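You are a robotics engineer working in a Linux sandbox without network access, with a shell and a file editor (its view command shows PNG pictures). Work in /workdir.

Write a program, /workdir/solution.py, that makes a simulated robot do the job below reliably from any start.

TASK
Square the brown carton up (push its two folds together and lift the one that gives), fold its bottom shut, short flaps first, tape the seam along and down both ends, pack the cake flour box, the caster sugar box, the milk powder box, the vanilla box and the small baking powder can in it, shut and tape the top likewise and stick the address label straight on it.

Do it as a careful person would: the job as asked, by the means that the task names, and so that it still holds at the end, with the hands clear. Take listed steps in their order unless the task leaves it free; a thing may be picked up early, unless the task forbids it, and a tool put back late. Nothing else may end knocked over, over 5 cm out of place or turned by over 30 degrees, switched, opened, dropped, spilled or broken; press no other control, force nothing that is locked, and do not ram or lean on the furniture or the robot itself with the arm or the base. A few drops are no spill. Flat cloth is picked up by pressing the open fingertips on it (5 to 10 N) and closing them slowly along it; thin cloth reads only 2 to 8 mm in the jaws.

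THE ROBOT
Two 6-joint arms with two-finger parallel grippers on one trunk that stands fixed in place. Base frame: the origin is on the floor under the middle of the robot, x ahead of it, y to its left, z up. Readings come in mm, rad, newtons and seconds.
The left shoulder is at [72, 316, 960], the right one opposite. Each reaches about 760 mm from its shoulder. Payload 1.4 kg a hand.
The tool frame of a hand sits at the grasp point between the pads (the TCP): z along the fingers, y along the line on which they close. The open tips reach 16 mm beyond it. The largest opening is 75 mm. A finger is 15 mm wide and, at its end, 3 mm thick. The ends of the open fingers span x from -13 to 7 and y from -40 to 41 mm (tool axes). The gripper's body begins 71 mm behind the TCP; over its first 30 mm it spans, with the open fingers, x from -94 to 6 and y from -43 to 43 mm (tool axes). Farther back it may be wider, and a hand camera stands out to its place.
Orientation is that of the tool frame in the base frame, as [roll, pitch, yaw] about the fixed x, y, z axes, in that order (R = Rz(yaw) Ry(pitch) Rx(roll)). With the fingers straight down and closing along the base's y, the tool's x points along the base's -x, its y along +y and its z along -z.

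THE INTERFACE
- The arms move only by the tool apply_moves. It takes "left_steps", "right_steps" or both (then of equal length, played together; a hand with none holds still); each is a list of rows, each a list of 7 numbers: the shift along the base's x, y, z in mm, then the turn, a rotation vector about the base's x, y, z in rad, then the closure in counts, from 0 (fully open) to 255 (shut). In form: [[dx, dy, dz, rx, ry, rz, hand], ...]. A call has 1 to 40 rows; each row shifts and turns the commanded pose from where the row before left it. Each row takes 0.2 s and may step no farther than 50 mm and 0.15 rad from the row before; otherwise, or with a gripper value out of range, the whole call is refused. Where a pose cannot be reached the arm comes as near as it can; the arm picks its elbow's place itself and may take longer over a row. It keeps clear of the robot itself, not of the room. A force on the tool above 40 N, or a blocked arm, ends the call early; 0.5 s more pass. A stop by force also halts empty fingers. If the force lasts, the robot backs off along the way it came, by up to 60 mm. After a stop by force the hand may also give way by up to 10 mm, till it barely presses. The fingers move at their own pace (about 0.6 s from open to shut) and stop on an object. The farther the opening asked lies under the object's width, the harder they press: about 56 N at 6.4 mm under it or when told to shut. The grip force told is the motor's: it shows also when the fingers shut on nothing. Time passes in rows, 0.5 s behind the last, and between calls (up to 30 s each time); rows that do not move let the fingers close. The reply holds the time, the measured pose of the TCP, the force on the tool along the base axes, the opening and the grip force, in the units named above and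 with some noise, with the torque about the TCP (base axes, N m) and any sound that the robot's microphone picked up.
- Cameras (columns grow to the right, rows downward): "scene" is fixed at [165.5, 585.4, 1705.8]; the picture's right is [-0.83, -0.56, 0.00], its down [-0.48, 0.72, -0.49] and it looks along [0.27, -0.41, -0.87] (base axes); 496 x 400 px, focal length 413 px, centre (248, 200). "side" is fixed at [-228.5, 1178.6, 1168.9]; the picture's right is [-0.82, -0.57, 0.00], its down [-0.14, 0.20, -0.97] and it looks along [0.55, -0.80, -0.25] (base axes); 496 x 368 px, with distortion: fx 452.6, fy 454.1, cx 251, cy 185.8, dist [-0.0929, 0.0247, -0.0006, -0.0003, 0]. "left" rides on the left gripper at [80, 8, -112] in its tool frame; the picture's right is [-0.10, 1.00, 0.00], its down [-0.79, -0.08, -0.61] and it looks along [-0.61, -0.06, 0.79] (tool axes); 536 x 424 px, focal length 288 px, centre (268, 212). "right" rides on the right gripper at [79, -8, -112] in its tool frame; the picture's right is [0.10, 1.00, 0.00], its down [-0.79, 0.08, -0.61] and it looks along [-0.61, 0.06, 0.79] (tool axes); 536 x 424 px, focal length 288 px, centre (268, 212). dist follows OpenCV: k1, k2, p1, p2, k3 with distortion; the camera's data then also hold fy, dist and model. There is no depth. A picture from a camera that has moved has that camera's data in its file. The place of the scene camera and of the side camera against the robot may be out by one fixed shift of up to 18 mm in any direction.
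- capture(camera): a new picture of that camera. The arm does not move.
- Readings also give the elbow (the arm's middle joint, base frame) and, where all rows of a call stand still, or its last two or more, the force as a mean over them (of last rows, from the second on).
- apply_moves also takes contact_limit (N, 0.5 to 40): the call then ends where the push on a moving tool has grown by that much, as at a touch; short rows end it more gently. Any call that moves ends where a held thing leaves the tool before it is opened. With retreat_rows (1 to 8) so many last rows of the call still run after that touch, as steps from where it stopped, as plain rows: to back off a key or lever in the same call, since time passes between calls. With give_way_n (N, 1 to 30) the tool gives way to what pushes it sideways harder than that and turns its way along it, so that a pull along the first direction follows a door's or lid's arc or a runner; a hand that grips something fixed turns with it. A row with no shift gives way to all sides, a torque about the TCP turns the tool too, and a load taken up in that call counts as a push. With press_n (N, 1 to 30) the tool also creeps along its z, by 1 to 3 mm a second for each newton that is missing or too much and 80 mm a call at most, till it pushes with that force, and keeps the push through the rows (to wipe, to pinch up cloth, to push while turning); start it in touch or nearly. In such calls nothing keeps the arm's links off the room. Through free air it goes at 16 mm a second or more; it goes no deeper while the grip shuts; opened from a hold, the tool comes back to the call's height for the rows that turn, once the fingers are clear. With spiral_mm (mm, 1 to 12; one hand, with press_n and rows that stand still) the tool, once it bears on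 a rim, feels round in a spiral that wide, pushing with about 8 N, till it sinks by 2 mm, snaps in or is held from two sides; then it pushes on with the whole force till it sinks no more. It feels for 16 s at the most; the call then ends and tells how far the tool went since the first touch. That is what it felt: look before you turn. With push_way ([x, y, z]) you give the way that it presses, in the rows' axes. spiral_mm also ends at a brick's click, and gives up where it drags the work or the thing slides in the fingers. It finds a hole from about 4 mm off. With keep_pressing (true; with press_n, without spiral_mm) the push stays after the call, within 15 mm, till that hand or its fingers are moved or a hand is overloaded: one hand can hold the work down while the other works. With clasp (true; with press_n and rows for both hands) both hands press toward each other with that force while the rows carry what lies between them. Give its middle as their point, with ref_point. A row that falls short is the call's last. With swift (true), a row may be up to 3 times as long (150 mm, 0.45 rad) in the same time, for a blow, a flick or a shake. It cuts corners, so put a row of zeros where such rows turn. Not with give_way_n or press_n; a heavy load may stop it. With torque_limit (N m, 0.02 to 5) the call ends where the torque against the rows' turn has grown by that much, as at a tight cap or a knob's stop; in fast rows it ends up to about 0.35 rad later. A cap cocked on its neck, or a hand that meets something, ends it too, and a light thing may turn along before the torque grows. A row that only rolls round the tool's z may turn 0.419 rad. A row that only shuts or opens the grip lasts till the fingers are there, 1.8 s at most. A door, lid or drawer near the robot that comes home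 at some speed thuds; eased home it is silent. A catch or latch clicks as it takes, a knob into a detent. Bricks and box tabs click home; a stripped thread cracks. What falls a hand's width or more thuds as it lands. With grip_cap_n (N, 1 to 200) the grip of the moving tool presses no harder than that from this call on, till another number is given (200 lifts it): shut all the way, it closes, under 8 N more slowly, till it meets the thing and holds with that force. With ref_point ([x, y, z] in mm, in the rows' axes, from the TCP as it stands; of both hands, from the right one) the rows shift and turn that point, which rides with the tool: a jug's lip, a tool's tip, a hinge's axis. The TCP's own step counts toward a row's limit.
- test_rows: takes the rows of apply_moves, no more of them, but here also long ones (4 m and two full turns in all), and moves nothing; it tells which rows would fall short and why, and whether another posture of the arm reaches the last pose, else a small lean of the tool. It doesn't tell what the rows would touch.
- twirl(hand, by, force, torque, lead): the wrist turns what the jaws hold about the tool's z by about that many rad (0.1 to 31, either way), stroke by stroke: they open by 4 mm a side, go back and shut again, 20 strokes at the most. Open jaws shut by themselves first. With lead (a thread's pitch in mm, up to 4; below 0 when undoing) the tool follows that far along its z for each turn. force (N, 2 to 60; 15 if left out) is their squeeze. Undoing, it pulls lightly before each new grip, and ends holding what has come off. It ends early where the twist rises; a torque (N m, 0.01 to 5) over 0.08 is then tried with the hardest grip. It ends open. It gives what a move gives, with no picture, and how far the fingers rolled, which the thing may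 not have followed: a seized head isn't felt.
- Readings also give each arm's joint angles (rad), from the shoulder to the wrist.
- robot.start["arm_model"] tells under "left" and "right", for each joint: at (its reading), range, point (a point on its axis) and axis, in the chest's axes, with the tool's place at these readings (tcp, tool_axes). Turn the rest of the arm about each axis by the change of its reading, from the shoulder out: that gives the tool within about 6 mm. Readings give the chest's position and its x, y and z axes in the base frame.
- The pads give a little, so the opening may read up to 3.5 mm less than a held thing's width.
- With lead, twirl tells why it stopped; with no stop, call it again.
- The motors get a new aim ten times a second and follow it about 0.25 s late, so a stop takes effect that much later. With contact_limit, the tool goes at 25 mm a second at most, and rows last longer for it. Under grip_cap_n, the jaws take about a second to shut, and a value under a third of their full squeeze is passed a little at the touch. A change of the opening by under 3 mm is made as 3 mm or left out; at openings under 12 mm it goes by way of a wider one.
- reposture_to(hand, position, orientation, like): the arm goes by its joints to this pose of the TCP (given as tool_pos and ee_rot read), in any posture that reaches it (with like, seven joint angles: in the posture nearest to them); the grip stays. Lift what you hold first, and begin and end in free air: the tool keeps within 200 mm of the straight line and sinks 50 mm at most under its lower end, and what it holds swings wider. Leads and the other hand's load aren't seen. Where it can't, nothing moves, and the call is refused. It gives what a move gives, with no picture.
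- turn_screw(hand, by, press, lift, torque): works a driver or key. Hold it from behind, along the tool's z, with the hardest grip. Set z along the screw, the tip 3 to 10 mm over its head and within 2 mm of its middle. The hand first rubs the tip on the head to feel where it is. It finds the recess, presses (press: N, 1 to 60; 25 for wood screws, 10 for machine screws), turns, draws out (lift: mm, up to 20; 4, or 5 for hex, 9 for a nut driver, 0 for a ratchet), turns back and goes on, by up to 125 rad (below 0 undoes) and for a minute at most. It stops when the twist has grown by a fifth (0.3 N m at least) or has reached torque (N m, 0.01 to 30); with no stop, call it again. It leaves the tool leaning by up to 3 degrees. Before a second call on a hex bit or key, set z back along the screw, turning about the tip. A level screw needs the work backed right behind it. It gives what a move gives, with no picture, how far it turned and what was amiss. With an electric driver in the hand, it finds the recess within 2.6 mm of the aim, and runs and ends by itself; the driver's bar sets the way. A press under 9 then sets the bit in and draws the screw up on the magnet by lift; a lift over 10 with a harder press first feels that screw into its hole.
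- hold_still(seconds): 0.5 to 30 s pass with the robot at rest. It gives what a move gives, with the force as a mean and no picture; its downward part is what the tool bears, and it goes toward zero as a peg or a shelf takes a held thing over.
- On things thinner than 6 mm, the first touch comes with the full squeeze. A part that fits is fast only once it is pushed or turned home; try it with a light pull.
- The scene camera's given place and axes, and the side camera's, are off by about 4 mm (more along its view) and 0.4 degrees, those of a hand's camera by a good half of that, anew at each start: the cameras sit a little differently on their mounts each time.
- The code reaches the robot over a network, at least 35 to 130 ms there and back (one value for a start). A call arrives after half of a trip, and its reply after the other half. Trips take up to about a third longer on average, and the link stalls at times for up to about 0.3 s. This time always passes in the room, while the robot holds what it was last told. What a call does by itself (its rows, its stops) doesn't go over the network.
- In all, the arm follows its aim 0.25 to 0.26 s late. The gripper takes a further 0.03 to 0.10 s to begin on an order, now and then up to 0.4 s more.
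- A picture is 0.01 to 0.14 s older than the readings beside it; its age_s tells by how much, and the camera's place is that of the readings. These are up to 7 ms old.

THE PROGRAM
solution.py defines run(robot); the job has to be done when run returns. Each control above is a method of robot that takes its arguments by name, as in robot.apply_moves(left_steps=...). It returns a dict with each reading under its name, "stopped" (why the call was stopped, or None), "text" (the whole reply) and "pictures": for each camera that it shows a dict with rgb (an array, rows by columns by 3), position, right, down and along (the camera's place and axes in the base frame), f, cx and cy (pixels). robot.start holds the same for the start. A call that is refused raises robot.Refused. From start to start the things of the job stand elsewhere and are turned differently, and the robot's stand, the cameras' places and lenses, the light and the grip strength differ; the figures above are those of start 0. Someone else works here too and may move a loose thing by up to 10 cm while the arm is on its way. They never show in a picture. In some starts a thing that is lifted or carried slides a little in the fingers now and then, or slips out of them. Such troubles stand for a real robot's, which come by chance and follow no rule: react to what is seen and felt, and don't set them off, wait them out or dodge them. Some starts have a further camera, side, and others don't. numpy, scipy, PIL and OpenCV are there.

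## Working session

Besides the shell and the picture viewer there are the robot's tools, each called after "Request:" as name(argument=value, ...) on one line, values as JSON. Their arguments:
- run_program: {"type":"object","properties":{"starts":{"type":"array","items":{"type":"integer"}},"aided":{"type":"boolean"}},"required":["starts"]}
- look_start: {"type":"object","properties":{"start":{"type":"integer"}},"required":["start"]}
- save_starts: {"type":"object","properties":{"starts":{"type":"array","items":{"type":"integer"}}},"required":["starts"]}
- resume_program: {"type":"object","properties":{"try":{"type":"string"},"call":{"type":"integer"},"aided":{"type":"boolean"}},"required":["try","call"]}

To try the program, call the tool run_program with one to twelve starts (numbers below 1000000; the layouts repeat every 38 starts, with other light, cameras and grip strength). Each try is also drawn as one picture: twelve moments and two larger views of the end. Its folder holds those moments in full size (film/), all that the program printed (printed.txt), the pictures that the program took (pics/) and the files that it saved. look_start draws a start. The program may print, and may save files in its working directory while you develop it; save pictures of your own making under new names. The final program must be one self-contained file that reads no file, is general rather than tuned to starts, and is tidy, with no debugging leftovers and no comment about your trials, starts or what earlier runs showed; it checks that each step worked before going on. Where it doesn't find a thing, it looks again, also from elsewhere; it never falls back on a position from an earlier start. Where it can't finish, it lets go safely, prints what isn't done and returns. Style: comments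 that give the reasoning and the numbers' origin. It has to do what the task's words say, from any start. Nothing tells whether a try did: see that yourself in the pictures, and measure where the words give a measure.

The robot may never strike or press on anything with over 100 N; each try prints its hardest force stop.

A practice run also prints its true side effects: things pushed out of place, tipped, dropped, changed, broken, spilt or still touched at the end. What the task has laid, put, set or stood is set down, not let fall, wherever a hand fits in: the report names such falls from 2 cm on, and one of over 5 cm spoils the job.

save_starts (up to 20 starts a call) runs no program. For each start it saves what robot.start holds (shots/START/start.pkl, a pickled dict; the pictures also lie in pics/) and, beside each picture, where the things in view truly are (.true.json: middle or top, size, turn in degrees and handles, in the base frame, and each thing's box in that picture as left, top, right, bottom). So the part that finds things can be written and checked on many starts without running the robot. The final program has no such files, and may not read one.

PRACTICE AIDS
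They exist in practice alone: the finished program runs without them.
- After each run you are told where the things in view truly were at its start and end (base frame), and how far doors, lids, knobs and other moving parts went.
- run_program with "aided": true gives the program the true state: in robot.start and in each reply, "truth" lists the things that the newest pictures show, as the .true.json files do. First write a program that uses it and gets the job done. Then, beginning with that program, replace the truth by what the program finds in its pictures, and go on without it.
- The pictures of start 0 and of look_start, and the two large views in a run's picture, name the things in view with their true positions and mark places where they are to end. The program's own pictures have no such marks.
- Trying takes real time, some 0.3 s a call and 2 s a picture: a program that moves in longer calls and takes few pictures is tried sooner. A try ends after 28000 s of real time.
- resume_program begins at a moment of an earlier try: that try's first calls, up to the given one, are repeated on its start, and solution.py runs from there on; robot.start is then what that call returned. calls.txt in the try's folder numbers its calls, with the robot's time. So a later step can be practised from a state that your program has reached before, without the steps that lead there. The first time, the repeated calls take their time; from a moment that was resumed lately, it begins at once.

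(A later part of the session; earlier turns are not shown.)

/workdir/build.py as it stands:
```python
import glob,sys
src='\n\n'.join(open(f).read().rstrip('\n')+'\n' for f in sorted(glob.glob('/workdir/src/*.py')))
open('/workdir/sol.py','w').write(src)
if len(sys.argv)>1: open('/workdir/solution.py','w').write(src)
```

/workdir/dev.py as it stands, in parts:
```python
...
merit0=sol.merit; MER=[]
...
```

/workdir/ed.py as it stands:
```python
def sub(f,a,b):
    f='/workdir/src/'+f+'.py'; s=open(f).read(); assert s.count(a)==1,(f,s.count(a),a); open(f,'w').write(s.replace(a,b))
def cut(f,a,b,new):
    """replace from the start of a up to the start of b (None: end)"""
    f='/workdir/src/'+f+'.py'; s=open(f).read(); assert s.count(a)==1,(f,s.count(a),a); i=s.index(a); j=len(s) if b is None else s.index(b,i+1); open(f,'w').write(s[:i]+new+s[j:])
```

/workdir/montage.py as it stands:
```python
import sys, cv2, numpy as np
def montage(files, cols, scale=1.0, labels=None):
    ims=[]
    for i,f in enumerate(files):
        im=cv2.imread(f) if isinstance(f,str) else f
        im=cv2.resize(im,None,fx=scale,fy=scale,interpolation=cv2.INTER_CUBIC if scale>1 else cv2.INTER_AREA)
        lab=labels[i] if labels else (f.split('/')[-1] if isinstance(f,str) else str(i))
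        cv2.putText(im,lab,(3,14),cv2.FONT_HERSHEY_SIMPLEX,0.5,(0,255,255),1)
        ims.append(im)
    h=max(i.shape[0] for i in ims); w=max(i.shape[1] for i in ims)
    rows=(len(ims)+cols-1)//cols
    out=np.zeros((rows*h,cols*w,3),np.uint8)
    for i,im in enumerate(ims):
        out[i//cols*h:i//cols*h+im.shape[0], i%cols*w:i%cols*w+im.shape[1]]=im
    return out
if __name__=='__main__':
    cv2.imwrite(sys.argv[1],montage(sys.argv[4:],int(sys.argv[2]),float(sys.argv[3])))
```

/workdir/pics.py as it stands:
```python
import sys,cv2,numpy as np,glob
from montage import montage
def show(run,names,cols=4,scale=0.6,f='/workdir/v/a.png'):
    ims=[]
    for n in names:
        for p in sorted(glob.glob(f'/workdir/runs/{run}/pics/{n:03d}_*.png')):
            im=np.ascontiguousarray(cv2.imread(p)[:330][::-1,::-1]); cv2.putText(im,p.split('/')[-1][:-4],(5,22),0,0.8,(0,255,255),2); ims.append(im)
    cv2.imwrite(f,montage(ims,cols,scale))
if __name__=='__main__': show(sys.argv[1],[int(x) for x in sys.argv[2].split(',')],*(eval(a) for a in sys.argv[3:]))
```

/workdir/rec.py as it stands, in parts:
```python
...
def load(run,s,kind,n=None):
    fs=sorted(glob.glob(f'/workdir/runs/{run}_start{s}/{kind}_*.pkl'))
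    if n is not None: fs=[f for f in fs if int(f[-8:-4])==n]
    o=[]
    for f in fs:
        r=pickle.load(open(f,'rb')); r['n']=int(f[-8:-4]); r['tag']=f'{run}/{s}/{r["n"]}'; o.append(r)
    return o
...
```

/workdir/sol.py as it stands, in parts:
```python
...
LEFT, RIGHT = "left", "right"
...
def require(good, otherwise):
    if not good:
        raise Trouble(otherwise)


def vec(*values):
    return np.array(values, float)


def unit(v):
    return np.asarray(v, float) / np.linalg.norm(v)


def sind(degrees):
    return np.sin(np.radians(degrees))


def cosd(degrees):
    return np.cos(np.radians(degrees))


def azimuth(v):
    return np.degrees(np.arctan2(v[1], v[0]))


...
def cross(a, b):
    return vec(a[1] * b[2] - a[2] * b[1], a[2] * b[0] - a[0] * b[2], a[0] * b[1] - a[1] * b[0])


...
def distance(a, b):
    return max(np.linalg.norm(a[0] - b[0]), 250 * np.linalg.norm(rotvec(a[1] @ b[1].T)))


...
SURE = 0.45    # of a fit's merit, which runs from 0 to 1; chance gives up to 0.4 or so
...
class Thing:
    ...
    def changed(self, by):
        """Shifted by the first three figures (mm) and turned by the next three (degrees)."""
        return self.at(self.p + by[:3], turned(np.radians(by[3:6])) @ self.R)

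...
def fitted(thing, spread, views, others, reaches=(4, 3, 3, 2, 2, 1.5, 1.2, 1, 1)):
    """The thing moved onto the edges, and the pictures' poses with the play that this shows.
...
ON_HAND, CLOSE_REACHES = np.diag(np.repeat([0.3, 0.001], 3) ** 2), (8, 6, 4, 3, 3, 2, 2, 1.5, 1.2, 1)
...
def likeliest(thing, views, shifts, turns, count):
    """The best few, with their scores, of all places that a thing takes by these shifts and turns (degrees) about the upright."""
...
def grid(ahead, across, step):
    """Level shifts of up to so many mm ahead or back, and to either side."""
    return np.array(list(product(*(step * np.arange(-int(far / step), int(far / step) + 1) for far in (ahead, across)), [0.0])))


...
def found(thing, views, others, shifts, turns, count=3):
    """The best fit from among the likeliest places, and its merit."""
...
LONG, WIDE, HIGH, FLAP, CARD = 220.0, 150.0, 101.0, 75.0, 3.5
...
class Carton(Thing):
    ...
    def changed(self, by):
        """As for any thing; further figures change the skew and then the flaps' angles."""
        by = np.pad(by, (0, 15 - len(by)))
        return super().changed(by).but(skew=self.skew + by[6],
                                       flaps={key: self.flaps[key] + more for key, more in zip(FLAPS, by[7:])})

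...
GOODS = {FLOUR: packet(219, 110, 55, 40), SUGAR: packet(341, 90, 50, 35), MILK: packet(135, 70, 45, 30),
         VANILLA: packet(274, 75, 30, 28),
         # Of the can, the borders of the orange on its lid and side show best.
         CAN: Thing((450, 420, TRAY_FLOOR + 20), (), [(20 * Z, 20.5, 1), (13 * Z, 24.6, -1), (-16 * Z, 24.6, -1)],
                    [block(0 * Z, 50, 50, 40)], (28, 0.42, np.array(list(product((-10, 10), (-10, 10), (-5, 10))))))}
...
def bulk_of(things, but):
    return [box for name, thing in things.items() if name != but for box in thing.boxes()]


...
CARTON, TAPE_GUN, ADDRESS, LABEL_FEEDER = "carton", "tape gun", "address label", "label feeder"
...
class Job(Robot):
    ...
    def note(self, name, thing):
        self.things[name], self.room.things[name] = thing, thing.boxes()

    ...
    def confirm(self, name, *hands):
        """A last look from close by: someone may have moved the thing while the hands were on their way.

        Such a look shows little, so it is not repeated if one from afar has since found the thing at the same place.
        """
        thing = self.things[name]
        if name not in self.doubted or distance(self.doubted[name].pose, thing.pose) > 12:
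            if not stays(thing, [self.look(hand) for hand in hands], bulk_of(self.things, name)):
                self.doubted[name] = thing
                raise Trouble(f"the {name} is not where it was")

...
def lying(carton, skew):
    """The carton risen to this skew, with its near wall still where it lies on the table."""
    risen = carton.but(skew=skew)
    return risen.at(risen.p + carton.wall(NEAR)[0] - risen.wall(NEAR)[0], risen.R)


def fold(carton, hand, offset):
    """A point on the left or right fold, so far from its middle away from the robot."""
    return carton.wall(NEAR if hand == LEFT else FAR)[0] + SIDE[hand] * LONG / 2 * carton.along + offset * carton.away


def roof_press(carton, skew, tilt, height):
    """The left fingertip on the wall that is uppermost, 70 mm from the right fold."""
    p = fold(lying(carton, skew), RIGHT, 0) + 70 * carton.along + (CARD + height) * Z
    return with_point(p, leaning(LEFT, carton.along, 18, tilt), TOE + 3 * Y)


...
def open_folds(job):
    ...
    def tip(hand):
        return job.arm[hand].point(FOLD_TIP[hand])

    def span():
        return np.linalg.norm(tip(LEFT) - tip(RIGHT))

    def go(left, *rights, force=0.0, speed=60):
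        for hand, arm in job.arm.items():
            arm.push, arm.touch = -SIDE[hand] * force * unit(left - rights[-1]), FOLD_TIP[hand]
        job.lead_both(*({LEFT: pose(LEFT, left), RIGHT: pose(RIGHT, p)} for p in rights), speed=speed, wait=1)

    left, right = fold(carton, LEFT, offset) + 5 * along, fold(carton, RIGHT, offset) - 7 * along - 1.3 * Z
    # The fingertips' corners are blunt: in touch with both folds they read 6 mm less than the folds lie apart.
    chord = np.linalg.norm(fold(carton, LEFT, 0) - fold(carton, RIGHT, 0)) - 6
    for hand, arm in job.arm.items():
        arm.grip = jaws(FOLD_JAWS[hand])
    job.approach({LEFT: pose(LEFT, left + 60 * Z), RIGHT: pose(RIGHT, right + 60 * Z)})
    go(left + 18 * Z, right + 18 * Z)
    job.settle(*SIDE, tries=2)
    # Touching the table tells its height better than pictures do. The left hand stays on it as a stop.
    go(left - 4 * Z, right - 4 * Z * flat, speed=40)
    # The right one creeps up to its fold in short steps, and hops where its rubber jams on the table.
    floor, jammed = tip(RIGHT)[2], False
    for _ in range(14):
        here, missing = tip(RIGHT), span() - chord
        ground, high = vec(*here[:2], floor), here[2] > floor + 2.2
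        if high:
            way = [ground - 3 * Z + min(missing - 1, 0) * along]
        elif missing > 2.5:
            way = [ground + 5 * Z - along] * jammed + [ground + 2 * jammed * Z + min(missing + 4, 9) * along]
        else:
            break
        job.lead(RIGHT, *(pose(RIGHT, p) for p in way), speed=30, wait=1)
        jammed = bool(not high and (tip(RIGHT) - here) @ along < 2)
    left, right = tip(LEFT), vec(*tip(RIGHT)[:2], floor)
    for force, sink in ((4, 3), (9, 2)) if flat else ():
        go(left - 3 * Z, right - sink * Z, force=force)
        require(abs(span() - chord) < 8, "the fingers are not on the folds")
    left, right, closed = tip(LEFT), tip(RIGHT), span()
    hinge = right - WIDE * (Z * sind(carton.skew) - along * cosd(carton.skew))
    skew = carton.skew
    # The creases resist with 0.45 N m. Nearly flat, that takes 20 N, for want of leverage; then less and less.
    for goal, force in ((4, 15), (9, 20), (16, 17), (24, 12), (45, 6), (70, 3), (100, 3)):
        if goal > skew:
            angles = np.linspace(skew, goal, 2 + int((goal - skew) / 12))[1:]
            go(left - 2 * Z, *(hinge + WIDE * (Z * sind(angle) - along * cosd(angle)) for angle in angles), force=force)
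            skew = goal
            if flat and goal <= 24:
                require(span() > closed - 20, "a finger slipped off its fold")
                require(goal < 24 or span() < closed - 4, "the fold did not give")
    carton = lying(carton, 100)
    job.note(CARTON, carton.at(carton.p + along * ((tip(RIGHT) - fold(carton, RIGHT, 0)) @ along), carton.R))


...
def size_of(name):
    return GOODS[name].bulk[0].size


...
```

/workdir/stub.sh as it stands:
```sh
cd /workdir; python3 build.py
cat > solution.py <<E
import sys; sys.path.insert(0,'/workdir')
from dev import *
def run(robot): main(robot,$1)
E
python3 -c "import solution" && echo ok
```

View /workdir/v/a.png

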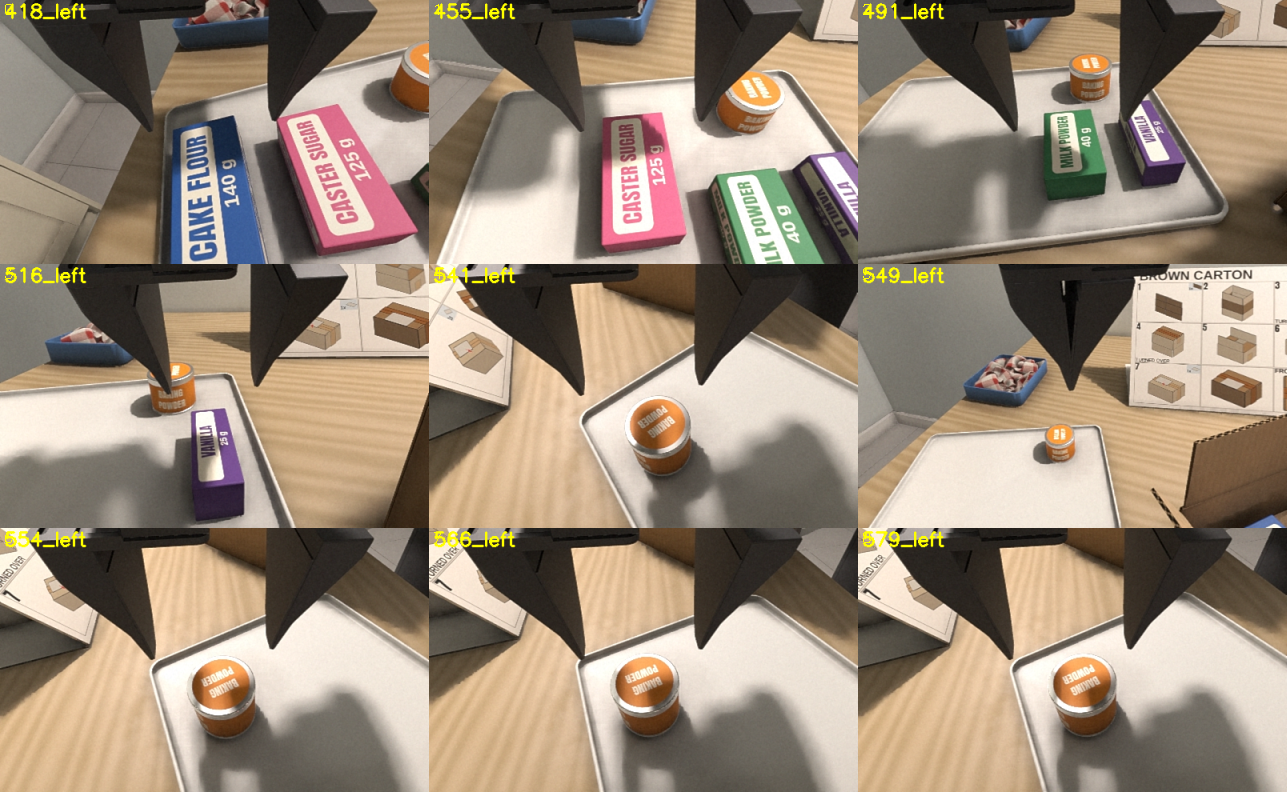

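```bash
cd /workdir && export OPENBLAS_NUM_THREADS=1 && cat > t266.py <<'E'
from dev import *
rows=[]
for f in sorted(glob.glob('runs/094*/con_0[3-5]*.pkl')+glob.glob('runs/rep_start2*/con_0[3-5]*.pkl')):
    d=pickle.load(open(f,'rb'))
    if d['name'] not in GOODS or not d['views']: continue
    t=d['things'][d['name']]; v=d['views'][0]; o=bulk_of(d['things'],d['name'])
    m0=merit0(*fitted(t,(2,2,2,0,0,1),[v],o),o)
    v.doubt=ON_HAND
    g,m=found(t,[v],o,grid(16,16,4),(-5,0,5))
    y=unit(v.tool[1][:,1]*[1,1,0]); B=np.column_stack([cross(y,Z),y,Z])
    print(f[5:],d['name'].split()[-2],'%.2f %.2f'%(m0,m),(g.p-t.p)@B,'%.1f'%(azimuth(g.R[:,0])-azimuth(t.R[:,0])),'spare %.0f'%(v.width-size_of(d['name'])[1]))
E
python3 - < t266.py; grep -n "" runs/097_start267/calls.txt | sed -n 1,1p; ls runs/097_start267/pics | grep png | tr '\n' ' '
```

```text
094_start231/con_0403.pkl flour 0.78 0.78 [ 0.7  1.4 -2.9] 0.4 spare 20
094_start231/con_0425.pkl sugar 0.75 0.75 [ 1.3  0.1 -3.4] 0.1 spare 22
094_start231/con_0448.pkl powder 0.68 0.68 [ 1.   2.6 -3.1] -0.2 spare 22
094_start231/con_0472.pkl vanilla 0.68 0.68 [ 3.8  0.9 -2.7] -0.8 spare 22
094_start231/con_0496.pkl powder 0.52 0.47 [4.3 0.2 0.5] 5.0 spare 22
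094_start234/con_0413.pkl flour 0.78 0.78 [ 0.4  1.1 -2.2] 0.4 spare 20
094_start234/con_0435.pkl sugar 0.75 0.75 [ 2.7  0.7 -3.4] -0.2 spare 22
094_start234/con_0457.pkl powder 0.71 0.71 [ 3.2  1.  -2.8] 0.5 spare 22
094_start234/con_0481.pkl vanilla 0.72 0.72 [ 4.2  1.  -3. ] 0.5 spare 22
094_start234/con_0505.pkl powder 0.25 0.48 [3.  0.  2.1] -5.0 spare 22
094_start236/con_0400.pkl flour 0.76 0.76 [-0.8 -0.2 -1.7] 0.1 spare 20
094_start236/con_0424.pkl sugar 0.72 0.72 [-1.3 -0.9 -2. ] 0.4 spare 22
094_start236/con_0446.pkl powder 0.74 0.74 [-0.5 -1.9 -1.8] 0.5 spare 22
094_start236/con_0470.pkl vanilla 0.68 0.70 [ 4.8 -0.7 -1.3] 0.2 spare 22
094_start236/con_0494.pkl powder 0.56 0.59 [-0.3 -1.   0.5] 5.0 spare 22
094_start239/con_0376.pkl flour 0.76 0.76 [-2.4  0.3 -2. ] 0.0 spare 19
094_start239/con_0400.pkl sugar 0.73 0.73 [-1.9 -1.1 -2.4] 0.2 spare 22
094_start239/con_0424.pkl powder 0.71 0.70 [ 5.   0.3 -2.2] 0.2 spare 22
094_start239/con_0448.pkl vanilla 0.70 0.70 [ 1.4  0.4 -1.3] -0.0 spare 22
094_start239/con_0470.pkl powder 0.46 0.44 [ 9.  -2.6 -3.3] 0.0 spare 22
094_start247/con_0394.pkl flour 0.65 0.67 [-0.6  1.2 -2.8] -0.2 spare 20
094_start247/con_0417.pkl sugar 0.73 0.73 [ 1.6 -0.9 -3.7] 0.1 spare 22
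094_start247/con_0440.pkl powder 0.68 0.69 [ 5.7  0.4 -2.6] -0.2 spare 22
094_start247/con_0464.pkl vanilla 0.67 0.67 [ 3.6  0.9 -3. ] 0.4 spare 22
094_start247/con_0488.pkl powder 0.51 0.39 [ 9.9 -2.6 -2.9] 0.0 spare 22
094_start249/con_0380.pkl flour 0.76 0.76 [ 1.4 -2.1 -2.8] -0.0 spare 20
094_start249/con_0412.pkl sugar 0.73 0.73 [ 1.  -1.  -2.8] -0.2 spare 22
094_start249/con_0461.pkl powder 0.69 0.70 [ 1.4 -0.8 -3.7] -0.7 spare 22
094_start249/con_0485.pkl vanilla 0.68 0.68 [ 1.9 -0.3 -3.4] -0.6 spare 22
094_start249/con_0509.pkl powder 0.46 0.47 [ 1.5 -1.5 -0.9] -5.0 spare 22
094_start251/con_0429.pkl flour 0.69 0.76 [ 2.9  3.2 -2.7] -0.8 spare 14
094_start251/con_0452.pkl sugar 0.73 0.72 [ 1.9  2.8 -1.6] -0.5 spare 22
094_start251/con_0476.pkl powder 0.70 0.70 [ 1.3  0.4 -1.7] 0.1 spare 22
094_start251/con_0499.pkl vanilla 0.68 0.68 [ 0.8  1.  -1.8] 0.2 spare 22
094_start251/con_0523.pkl powder 0.47 0.35 [10.9 -3.6 -1.7] 0.0 spare 22
094_start257/con_0421.pkl flour 0.66 0.77 [ 2.1  3.3 -3. ] -0.0 spare 20
094_start257/con_0445.pkl sugar 0.73 0.73 [-0.   0.5 -2.1] 0.2 spare 22
094_start257/con_0469.pkl powder 0.76 0.76 [-0.1  0.  -1.3] 0.3 spare 22
094_start257/con_0491.pkl vanilla 0.69 0.69 [ 4.5  0.5 -2.1] 0.2 spare 22
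094_start257/con_0513.pkl powder 0.50 0.45 [ 7.  -2.7  0.8] 0.0 spare 22
094_start259/con_0393.pkl flour 0.75 0.75 [-0.5  1.6 -1.8] 0.2 spare 20
094_start259/con_0417.pkl sugar 0.73 0.73 [-0.4  1.2 -3.3] 0.6 spare 22
094_start259/con_0441.pkl powder 0.71 0.71 [ 0.3 -0.9 -2.9] 1.1 spare 22
094_start259/con_0464.pkl vanilla 0.63 0.63 [ 3.1 -1.  -2.7] 0.2 spare 22
094_start259/con_0487.pkl powder 0.55 0.54 [-1.2 -2.5 -0.4] -5.0 spare 22
094_start261/con_0397.pkl flour 0.78 0.78 [ 2.3  1.7 -1.5] 0.4 spare 20
094_start261/con_0421.pkl sugar 0.64 0.74 [ 4.7  0.7 -0.9] -0.0 spare 22
094_start261/con_0442.pkl powder 0.68 0.68 [ 5.6  0.4 -1.7] -0.0 spare 22
094_start261/con_0466.pkl vanilla 0.65 0.68 [ 6.4  0.8 -2.1] -0.5 spare 22
094_start261/con_0490.pkl powder 0.48 0.49 [1.1 4.1 1.8] 5.0 spare 22
rep_start210/con_0450.pkl flour 0.77 0.77 [-0.6  1.9 -3.1] -0.2 spare 20
rep_start210/con_0475.pkl sugar 0.74 0.74 [-0.8  0.6 -3. ] 0.3 spare 22
rep_start210/con_0498.pkl powder 0.69 0.70 [ 4.6  1.4 -1.9] 0.2 spare 22
rep_start210/con_0521.pkl vanilla 0.69 0.69 [ 3.7  1.2 -0.1] -0.5 spare 22
rep_start210/con_0545.pkl powder 0.49 0.43 [ 8.5 -2.1 -0.6] -5.0 spare 22
rep_start212/con_0496.pkl flour 0.77 0.77 [ 2.4  0.2 -4.4] 0.3 spare 20
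rep_start212/con_0520.pkl sugar 0.73 0.73 [ 2.7 -0.1 -3.4] 0.0 spare 22
rep_start212/con_0542.pkl powder 0.67 0.56 [ 6.1  1.  -2.1] 0.1 spare 22
rep_start212/con_0565.pkl vanilla 0.69 0.69 [ 4.4  2.6 -3.1] 0.2 spare 22
rep_start212/con_0588.pkl powder 0.44 0.49 [-0.8 -0.3 -1. ] -5.0 spare 22
rep_start266/con_0418.pkl flour 0.11 0.61 [-3.5  4.8  2.6] 0.5 spare 20
rep_start266/con_0455.pkl sugar 0.08 0.75 [-2.3  4.   1.1] 0.1 spare 22
1:1 4.8 s apply_moves
000_left.png 000_right.png 000_scene.png 000_side.png 002_left.png 003_right.png 006_left.png 007_right.png 009_left.png 010_right.png 013_left.png 014_right.png 016_left.png 017_right.png 020_left.png 021_right.png 024_left.png 025_right.png 027_left.png 028_right.png 031_left.png 032_right.png 036_left.png 040_left.png 044_left.png 048_right.png 053_right.png 065_right.png 070_left.png 071_right.png 081_left.png 082_right.png 087_left.png 088_right.png 119_left.png 120_right.png 125_left.png 137_left.png 138_right.png 143_left.png 153_left.png 154_right.png 158_left.png 159_right.png 166_left.png 167_right.png 172_right.png 173_left.png 179_left.png 180_right.png 185_left.png 186_right.png 193_left.png 194_right.png 198_left.png 211_left.png 212_right.png 215_left.png 227_left.png 228_right.png 232_left.png 241_left.png 242_right.png 245_right.png 249_right.png 256_right.png 261_left.png 265_right.png 281_right.png 292_right.png 295_left.png 296_right.png 299_right.png 304_left.png 305_right.png 313_left.png 314_right.png 319_left.png 320_right.png 327_left.png 328_right.png 331_right.png 336_right.png 342_right.png 344_left.png 348_right.png 364_right.png 375_right.png 378_left.png 379_right.png 382_right.png 386_left.png 387_right.png 398_left.png 399_right.png 402_left.png 403_right.png 408_left.png 409_right.png 416_left.png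 417_right.png 422_left.png 423_right.png 429_left.png 430_right.png 434_left.png 445_left.png 454_left.png 455_right.png 459_left.png 469_left.png 478_left.png 479_right.png 481_left.png 491_left.png 501_left.png 502_right.png 506_left.png 517_left.png 518_right.png 521_left.png 524_left.png 528_left.png 532_left.png 542_left.png 551_left.png 552_right.png 557_left.png 567_left.png 576_left.png 577_right.png 581_left.png 582_right.png 589_left.png 590_right.png 594_right.png 595_left.png 601_left.png 602_right.png 606_left.png 607_right.png 613_left.png 614_right.png 619_left.png 620_right.png 626_left.png 627_right.png 631_right.png 636_left.png 650_left.png 651_right.png 655_left.png 656_right.png 662_left.png 663_right.png 667_left.png 678_left.png 679_right.png 684_left.png 691_left.png 692_right.png 695_right.png 699_right.png 706_right.png 710_left.png 715_right.png 731_right.png 741_right.png 744_left.png 745_right.png 748_right.png 752_left.png 753_right.png 763_left.png 764_right.png 767_left.png 768_right.png 779_left.png 780_right.png 784_left.png 785_right.png 793_left.png 794_right.png 797_right.png 801_right.png 807_right.png 811_left.png 815_right.png 832_right.png 842_right.png 845_left.png 846_right.png 849_right.png 853_left.png 854_right.png 860_left.png 861_right.png 865_left.png 866_right.png 873_left.png 874_right.png 878_right.png 879_right.png 889_right.png 892_left.png 899_right.png 909_left.png 910_right.png 914_right.png 926_right.png 
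```

```bash
cd /workdir && python3 pics.py 097_start267 481,506,521,524,528,532 3 0.8
```

```text
(no output)
```

View /workdir/v/a.png

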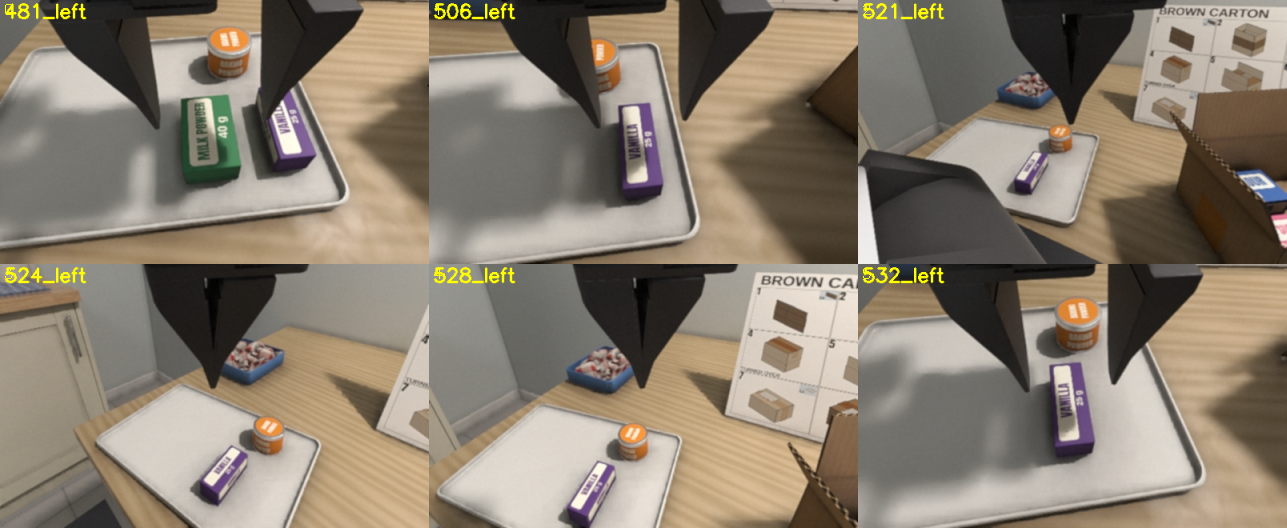

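```bash
cd /workdir && python3 - <<'E'
from ed import *
sub('h_erect','''def roof_press(''','''def chord(carton):
    """The fingertips' corners are blunt: in touch with both folds they read 6 mm less than the folds lie apart."""
    return np.linalg.norm(fold(carton, LEFT, 0) - fold(carton, RIGHT, 0)) - 6


def roof_press(''')
sub('h_erect','''    # The fingertips' corners are blunt: in touch with both folds they read 6 mm less than the folds lie apart.
    chord = np.linalg.norm(fold(carton, LEFT, 0) - fold(carton, RIGHT, 0)) - 6
''','')
sub('h_erect',"span() - chord\n","span() - chord(carton)\n")
sub('h_erect',"abs(span() - chord) < 8","abs(span() - chord(carton)) < 8")
sub('h_erect','''            if flat and goal <= 24:
                require(span() > closed - 20, "a finger slipped off its fold")
''','''            # Soft creases let the fold run ahead of its aim: the fingertip's height tells how far the carton has risen.
            risen = np.degrees(np.arcsin(np.clip((tip(RIGHT) - hinge)[2] / WIDE, sind(2), 1)))
            job.note(CARTON, lying(carton, risen))
            if flat and goal <= 24:
                require(span() > chord(job.carton) - 22, "a finger slipped off its fold")
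''')
sub('g_job',"distance(self.doubted[name].pose, thing.pose) > 12","np.linalg.norm(self.doubted[name].p - thing.p) > 12")
E
grep -n "require(" src/*.py | cut -c1-190; for r in runs/094*; do grep open_folds $r/moves.txt | tail -8 | head -5 | cut -c1-150; echo; done
```

```text
src/a_base.py:27:def require(good, otherwise):
src/b_robot.py:138:        require(not stopped and not short, stopped or "a move fell short")
src/g_job.py:195:        require(place, "there is no place on the table where the arms can do the next step")
src/g_job.py:251:            require(swing is not None, f"the {name} is not to be seen")
src/h_erect.py:102:        require(abs(span() - chord(carton)) < 8, "the fingers are not on the folds")
src/h_erect.py:116:                require(span() > chord(job.carton) - 22, "a finger slipped off its fold")
src/h_erect.py:117:                require(goal < 24 or span() < closed - 4, "the fold did not give")
src/h_erect.py:142:    require(is_square(find_lying(job, 92)), "the carton sprang back out of square")
src/h_erect.py:211:    require(1 < arm.width < 6, "the fingers missed the flap")
src/h_erect.py:226:    require(pinches, "the fingers cannot get at a long flap")
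src/h_erect.py:260:    require(goal, "there is no place on the table where the carton can be opened")
src/i_shut.py:52:    require(bent(job.carton, hand), "the flap did not keep its crease")
src/i_shut.py:74:    require(min(carton.flaps[UP, hand] for hand in SIDE) > 35, "a short flap is not folded")
src/i_shut.py:127:    require(1 < arm.width < 6, "the fingers missed the flap")
src/i_shut.py:140:    require(creased(job.carton, wall), "the flap did not keep its crease")
src/i_shut.py:184:    require(short < 20, "the long flaps stuck under the hand")
src/j_tape.py:25:    require(has_gun(arm), "the fingers missed the gun's handle")
src/j_tape.py:58:    require(gun_lies_at(release_gun(job, goal), goal), "the gun did not come along")
src/j_tape.py:81:    require(job.gun_rest, "there is no room to turn the tape gun")
src/j_tape.py:93:    require(has_gun(arm), "the gun slipped out of the fingers")
src/j_tape.py:167:    require(arm.point(TOE)[2] < carton.top[2] + 7, "the long flaps did not go down")
src/j_tape.py:213:        require(roller_offset(job)[2] > -4, "the roller ran off the top")
src/j_tape.py:248:    require(on_top.all() and on_wall.all(), "the tape has not taken everywhere")
src/k_move.py:86:    require(count > 1, "the fingers cannot get at the carton's walls")
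src/k_move.py:102:    require(turn > 5, "the fingers cannot get at the carton's walls")
src/k_move.py:202:    require(UP not in job.carton.taped, "the carton did not tip over")
src/l_pack.py:43:    require(max(job.carton.flaps[UP, NEAR], job.carton.flaps[UP, FAR]) < 1, "a long flap still leans in")
src/l_pack.py:57:    require(max(job.carton.flaps[UP, hand] for hand in SIDE) < -14, "a short flap is still in the way")
src/l_pack.py:162:    require(has_good(job, name), "it slipped out of the fingers")
src/l_pack.py:207:        require(has_good(job, name), "the fingers missed it")
src/l_pack.py:213:        require(has_good(job, name), "it slipped out of the fingers")
src/l_pack.py:227:    require(job.locate(CARTON).encloses(job.things[name].p), "it was set down beside the carton")
src/m_label.py:100:    require(arm.width < 2, "the fingers caught the feeder")
src/m_label.py:172:    require(job.attempt("press the label down", lambda: press_label(job)) < 6, "the label is askew")
77 open_folds:44  l[410 202 738] e[4 0 1] r[ 0 -1  0] F[-3  8  3] w0.0 r[ 444 -161  743] e[4 1 1] r[0 0 0] F[-2 -8  0] w7.3
78 open_folds:53  l[413 203 738] e[3 1 2] r[ 1 -1  0] F[-4 14  1] w0.0 r[ 443 -160  744] e[-1  0 -4] r[ 0  1 -1] F[  2 -16  -3] w6.8
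79 open_folds:53  l[415 204 738] e[6 2 2] r[ 1 -1  0] F[-4 19  0] w0.0 r[ 445 -159  758] e[ 1  0 -3] r[ 0  0 -1] F[  2 -20  -1] w6.6
80 open_folds:53  l[417 204 739] e[7 1 3] r[ 1 -2  0] F[-3 16  0] w0.0 r[ 444 -155  777] e[ 0  0 -1] r[0 1 0] F[  2 -18   0] w6.8
81 open_folds:53  l[417 203 740] e[7 1 3] r[ 1 -1  0] F[-3 12  0] w0.0 r[ 445 -147  800] e[2 0 2] r[1 0 0] F[  0 -13   1] w7.2

63 open_folds:44  l[353 155 743] e[ 3 -2  4] r[ 0 -1 -1] F[-4  7  2] w0.0 r[ 389 -202  744] e[0 3 0] r[0 0 1] F[-1 -9 -1] w8.8
64 open_folds:53  l[358 155 744] e[5 0 3] r[ 0 -1  0] F[-3 16 -3] w0.0 r[ 387 -203  744] e[-2 -1 -5] r[-1  1  0] F[  3 -15  -4] w9.2
65 open_folds:53  l[360 155 744] e[7 0 3] r[ 0 -1  0] F[-2 20 -3] w0.0 r[ 387 -202  759] e[-1 -2 -3] r[-1  1  0] F[  3 -20  -2] w9.5
66 open_folds:53  l[360 154 744] e[ 7 -1  3] r[ 0 -1  0] F[-2 17 -4] w0.0 r[ 387 -200  776] e[-1 -3 -5] r[-1  0  0] F[  1 -18   0] w9.2
67 open_folds:53  l[359 154 745] e[ 7 -1  3] r[ 0 -1  0] F[-3 13 -4] w0.0 r[ 391 -193  798] e[ 3 -4 -2] r[-1  0 -1] F[  0 -14   0] w9.0

74 open_folds:44  l[503 197 740] e[ 2 -1  3] r[0 0 0] F[-5  9  2] w0.0 r[ 487 -169  749] e[5 0 3] r[ 0 -1  0] F[-2 -8  0] w7.4
75 open_folds:53  l[503 196 740] e[ 0 -1  2] r[0 0 0] F[-5 15  2] w0.0 r[ 487 -169  752] e[-1  0 -2] r[0 0 0] F[ -2 -13  -3] w7.1
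76 open_folds:53  l[502 194 739] e[-1 -3  1] r[0 1 0] F[-6 18  0] w0.0 r[ 493 -168  772] e[5 0 5] r[ 0 -1  0] F[  0 -20  -1] w6.8
77 open_folds:53  l[502 194 740] e[-1 -3  2] r[0 1 1] F[-2 16  0] w0.0 r[ 498 -161  795] e[ 9  2 10] r[ 1 -2  0] F[ -2 -16   1] w7.2
78 open_folds:53  l[502 194 740] e[-1 -3  2] r[0 1 1] F[-2 11  0] w0.0 r[ 498 -155  811] e[8 2 7] r[ 1 -2  0] F[ -2 -12   2] w7.4

74 open_folds:44  l[358 230 741] e[0 1 3] r[ 0 -1  0] F[-8 11 10] w0.0 r[ 509 -103  746] e[1 1 2] r[0 0 0] F[-2 -7  0] w7.6
75 open_folds:53  l[359 230 741] e[1 0 2] r[ 0 -1  0] F[-5 13  0] w0.0 r[ 507 -103  748] e[-2 -1 -3] r[0 0 0] F[  4 -14  -3] w6.8
76 open_folds:53  l[359 231 741] e[1 1 2] r[ 0 -1  0] F[-8 15 -1] w0.0 r[ 505 -103  761] e[-4 -1 -3] r[-1  1  0] F[  7 -18   0] w6.8
77 open_folds:53  l[359 231 741] e[1 1 2] r[ 0 -1  0] F[-5 14 -2] w0.0 r[503 -98 783] e[-3  0  1] r[0 1 0] F[  6 -16   1] w7.2
78 open_folds:53  l[359 231 741] e[1 0 2] r[ 0 -1  0] F[-4  8  1] w0.0 r[501 -89 807] e[-3  2  6] r[0 1 0] F[  7 -10   1] w7.2

74 open_folds:44  l[443 197 740] e[0 0 2] r[0 0 0] F[-4 11  5] w0.0 r[ 400 -168  747] e[3 0 3] r[ 0 -1  0] F[-3 -8 -1] w7.6
75 open_folds:53  l[443 197 740] e[0 0 2] r[0 0 0] F[-2 14  4] w0.0 r[ 395 -167  749] e[-5  1 -3] r[0 1 1] F[ -4 -13  -4] w6.8
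76 open_folds:53  l[447 197 739] e[4 0 1] r[ 0 -1  0] F[ 0 17  2] w0.0 r[ 393 -165  759] e[-8  1 -6] r[0 2 1] F[ -4 -18  -4] w6.5
77 open_folds:53  l[453 197 740] e[10  0  2] r[ 0 -2  0] F[ 0 14  0] w0.0 r[ 388 -161  773] e[-13   1 -10] r[0 3 1] F[ -3 -16  -3] w6.8
78 open_folds:53  l[453 196 741] e[11 -1  3] r[ 0 -2  0] F[ 0 11  0] w0.0 r[ 386 -157  790] e[-16  -2 -13] r[0 4 1] F[ -3 -12  -4] w7.2

64 open_folds:44  l[488 162 740] e[2 0 2] r[0 0 0] F[-4  9  4] w0.0 r[ 479 -202  746] e[ 3 -1  2] r[ 0 -1  0] F[-2 -7  1] w7.4
65 open_folds:53  l[492 162 740] e[4 0 2] r[ 0 -1  0] F[-3 14  1] w0.0 r[ 475 -202  748] e[-4  0 -3] r[0 1 0] F[ -1 -13  -3] w7.1
66 open_folds:53  l[493 163 740] e[5 0 2] r[ 0 -1  1] F[-2 19  0] w0.0 r[ 478 -200  762] e[-1  0 -2] r[0 0 0] F[ -1 -18   0] w6.8
67 open_folds:53  l[492 163 740] e[5 1 2] r[ 0 -1  1] F[-2 15  0] w0.0 r[ 479 -195  783] e[0 1 1] r[ 0  0 -1] F[ -1 -18   1] w7.1
68 open_folds:53  l[492 162 740] e[4 0 2] r[ 0 -1  0] F[-2 11  0] w0.0 r[ 479 -188  803] e[0 1 1] r[1 0 0] F[ -1 -11   1] w7.4

65 open_folds:44  l[410 293 740] e[2 0 2] r[0 0 0] F[-2  9  4] w0.0 r[402 -66 750] e[3 4 5] r[ 1 -1  1] F[ -2 -10   0] w7.6
66 open_folds:53  l[413 294 740] e[3 1 1] r[0 0 1] F[-4 15  4] w0.0 r[403 -65 752] e[ 1  0 -3] r[0 0 0] F[ -1 -16  -3] w7.2
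67 open_folds:53  l[414 295 739] e[4 2 0] r[0 1 1] F[-3 18  3] w0.0 r[408 -63 772] e[6 1 4] r[ 0 -1 -1] F[ -1 -21  -1] w6.8
68 open_folds:53  l[414 295 739] e[4 1 1] r[0 0 1] F[-1 17  1] w0.0 r[413 -57 793] e[10  3  7] r[ 1 -2 -1] F[ -1 -17   0] w7.2
69 open_folds:53  l[413 293 740] e[4 0 1] r[0 0 1] F[-2 13  2] w0.0 r[412 -47 818] e[10  6 12] r[ 2 -2  0] F[  0 -13   1] w7.2

77 open_folds:44  l[458 268 740] e[-1 -2  1] r[0 1 1] F[0 8 3] w0.0 r[394 -92 745] e[ 1 -1  1] r[ 0 -1  0] F[-1 -9  0] w7.4
78 open_folds:53  l[460 267 740] e[ 2 -1  2] r[0 1 1] F[ 4 15  4] w0.0 r[387 -91 747] e[-6  1 -3] r[0 1 1] F[ -1 -12  -4] w6.9
79 open_folds:53  l[464 267 739] e[ 6 -1  1] r[0 0 2] F[ 4 17  1] w0.0 r[385 -88 757] e[-9  2 -7] r[0 1 2] F[ -2 -17  -2] w6.7
80 open_folds:53  l[464 267 739] e[ 6 -1  1] r[0 0 1] F[ 4 15 -1] w0.0 r[384 -85 774] e[-10   2  -7] r[0 2 1] F[ -4 -18  -2] w6.9
81 open_folds:53  l[465 268 740] e[6 0 2] r[ 0 -1  2] F[ 3 11  1] w0.0 r[386 -79 793] e[-9  0 -7] r[0 2 1] F[ -4 -13  -2] w7.1

78 open_folds:44  l[398 138 740] e[4 0 1] r[0 0 1] F[-4  8  2] w0.0 r[ 425 -226  747] e[-1  0  2] r[ 0 -1  1] F[ 0 -7 -1] w7.5
79 open_folds:53  l[400 139 738] e[2 0 0] r[1 0 0] F[-5 15  4] w0.0 r[ 427 -226  754] e[1 0 2] r[ 0 -1  0] F[  4 -13  -2] w6.9
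80 open_folds:53  l[400 139 738] e[1 0 0] r[1 0 0] F[-6 18  1] w0.0 r[ 429 -224  770] e[3 0 5] r[ 0 -1  0] F[  2 -19  -1] w6.9
81 open_folds:53  l[399 138 738] e[ 1 -1  0] r[0 0 0] F[-6 15  1] w0.0 r[ 430 -220  789] e[5 1 5] r[ 1 -1  0] F[  3 -17   0] w6.9
82 open_folds:53  l[399 137 738] e[ 1 -1  0] r[0 0 0] F[-6 10  1] w0.0 r[ 429 -212  809] e[4 1 6] r[ 1 -1  0] F[  1 -12   0] w7.2

77 open_folds:44  l[371 281 738] e[1 2 1] r[0 0 1] F[-1 10  6] w0.0 r[367 -87 749] e[5 0 4] r[ 0 -1  0] F[-2 -8  0] w7.4
78 open_folds:53  l[369 282 737] e[-1  1  0] r[0 0 1] F[-4 13  8] w0.0 r[368 -87 755] e[2 0 0] r[-1 -1  0] F[ -1 -13  -4] w7.0
79 open_folds:53  l[369 282 735] e[-2  1 -1] r[0 1 0] F[-2 16  4] w0.0 r[373 -84 771] e[7 1 4] r[ 0 -2  0] F[ -1 -19  -2] w6.7
80 open_folds:53  l[369 280 737] e[-2 -1  1] r[-1  1  0] F[ 0 14  3] w0.0 r[382 -76 800] e[16  5 15] r[ 2 -3 -1] F[  0 -18   1] w7.0
81 open_folds:53  l[370 279 738] e[ 0 -2  1] r[-1  0  0] F[-2 10  4] w0.0 r[382 -66 822] e[15  9 17] r[ 2 -4  0] F[  1 -11   0] w7.6
```

```bash
cd /workdir && export OPENBLAS_NUM_THREADS=1 && python3 build.py && cat > tstay.py <<'E'
from dev import *
from multiprocessing import Pool
merit=merit0; sol.merit=merit0
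def st(thing, views, others):
    f=lambda g: merit(*fitted(g, (2, 2, 2, 0, 0, 1), views, others), others)
    h0=f(thing)
    if h0>=SURE: return h0,h0,0
    h1=max(h0,f(likeliest(thing, views, grid(6, 6, 2), vec(0), 1)[0][1]))
    if h1<=0.18: return h0,h1,0
    shifts=grid(104,104,8)
    guesses = likeliest(thing, views, shifts[np.linalg.norm(shifts, axis=1) > 15], vec(-6, 0, 6), 2)
    fits = [fitted(guess, (5, 5, 2, 0, 0, 3), views, others, (4, 3, 2, 1.5, 1.2, 1)) for _, guess in guesses]
    return h0,h1,max([merit(*fit,others) for fit in fits if np.linalg.norm(fit[0].p - thing.p) >= 13]+[0])
def one(f):
    d=pickle.load(open(f,'rb'))
    if not d['views']: return None
    t=d['things'][d['name']]; o=bulk_of(d['things'],d['name']); r=np.random.default_rng(abs(hash(f))%10000)
    out=[st(t,d['views'],o)]
    for k in range(2):
        a=r.uniform(0,360); L=r.uniform(25,100)
        out.append(st(t.changed(np.r_[L*cosd(a),L*sind(a),0,0,0,r.uniform(-8,8)]),d['views'],o))
    return f,d['name'],d['where'],out
fs=sorted(glob.glob('runs/094*/con_*.pkl')+glob.glob('runs/09[56]*/con_*.pkl')+glob.glob('runs/rep_start266/con_*.pkl'))
with Pool(2) as p: R=[x for x in p.map(one,fs,5) if x]
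pickle.dump(R,open('old/stay.pkl','wb'))
E
time python3 tstay.py; python3 - <<'E'
import pickle,numpy as np
R=pickle.load(open('/workdir/old/stay.pkl','rb'))
def v(h,o,mg=.04): return h>=.45 or (h>.18 and o<h+mg)
print(len(R))
for k in (0,1):
    print(k,'alarms',[(r[0][9:],r[2],np.round(r[3][0],2).tolist()) for r in R if not v(r[3][0][k],r[3][0][2])])
    print('misses',sum(v(x[k],x[2]) for r in R for x in r[3][1:]),'of',2*len(R))
E
```

```text
547
0 alarms [('start231/con_0157.pkl', 'record:2', [0.44, 0.55, 0.53]), ('start234/con_0779.pkl', 'record:2', [0.3, 0.35, 0.34]), ('start247/con_0620.pkl', 'record:2', [0.38, 0.44, 0.44]), ('start249/con_0157.pkl', 'record:2', [0.45, 0.45, 0.52]), ('start249/con_0390.pkl', 'record:2', [0.26, 0.29, 0.31]), ('start249/con_0586.pkl', 'record:2', [0.38, 0.51, 0.48]), ('start249/con_0639.pkl', 'record:2', [0.24, 0.39, 0.28]), ('start249/con_0877.pkl', 'record:2', [0.39, 0.41, 0.5]), ('start251/con_0182.pkl', 'record:2', [0.38, 0.4, 0.46]), ('start251/con_0588.pkl', 'record:2', [0.39, 0.48, 0.47]), ('start251/con_0844.pkl', 'record:2', [0.13, 0.15, 0.0]), ('start251/con_0864.pkl', 'record:2', [0.2, 0.33, 0.28]), ('start257/con_0589.pkl', 'record:2', [0.4, 0.5, 0.44]), ('start257/con_0727.pkl', 'record:2', [0.32, 0.48, 0.38]), ('start259/con_0607.pkl', 'record:2', [0.38, 0.41, 0.47]), ('start261/con_0826.pkl', 'record:2', [0.36, 0.37, 0.49]), ('start261/con_0843.pkl', 'record:2', [0.15, 0.35, 0.32]), ('start247/con_0566.pkl', 'record:2', [0.35, 0.47, 0.45]), ('start259/con_0565.pkl', 'record:2', [0.45, 0.45, 0.49]), ('start266/con_0418.pkl', 'record:2', [0.11, 0.61, 0.53]), ('start266/con_0455.pkl', 'record:2', [0.08, 0.75, 0.47])]
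misses 18 of 1094
1 alarms [('start249/con_0157.pkl', 'record:2', [0.45, 0.45, 0.52]), ('start249/con_0877.pkl', 'record:2', [0.39, 0.41, 0.5]), ('start251/con_0182.pkl', 'record:2', [0.38, 0.4, 0.46]), ('start251/con_0844.pkl', 'record:2', [0.13, 0.15, 0.0]), ('start259/con_0607.pkl', 'record:2', [0.38, 0.41, 0.47]), ('start261/con_0826.pkl', 'record:2', [0.36, 0.37, 0.49])]
misses 34 of 1094
real	5m42.748s
user	10m47.823s
sys	0m6.465s
```

```bash
cd /workdir && export OPENBLAS_NUM_THREADS=1 && python3 build.py && python3 mock.py "[0]" 2>&1 | tail -3; bash stub.sh "override=False"; df -h /workdir | tail -1
```

```text
0 e352 from 491,21,80 506,108,80 466,20,110 466,80,120 490,0,110 490,20,75 | low | near SLIDE@ready_for_short_flaps=83 SLIDE@lay_label=0 | 84s
ok
/dev/vda        252G   11G   71G  13% /
```

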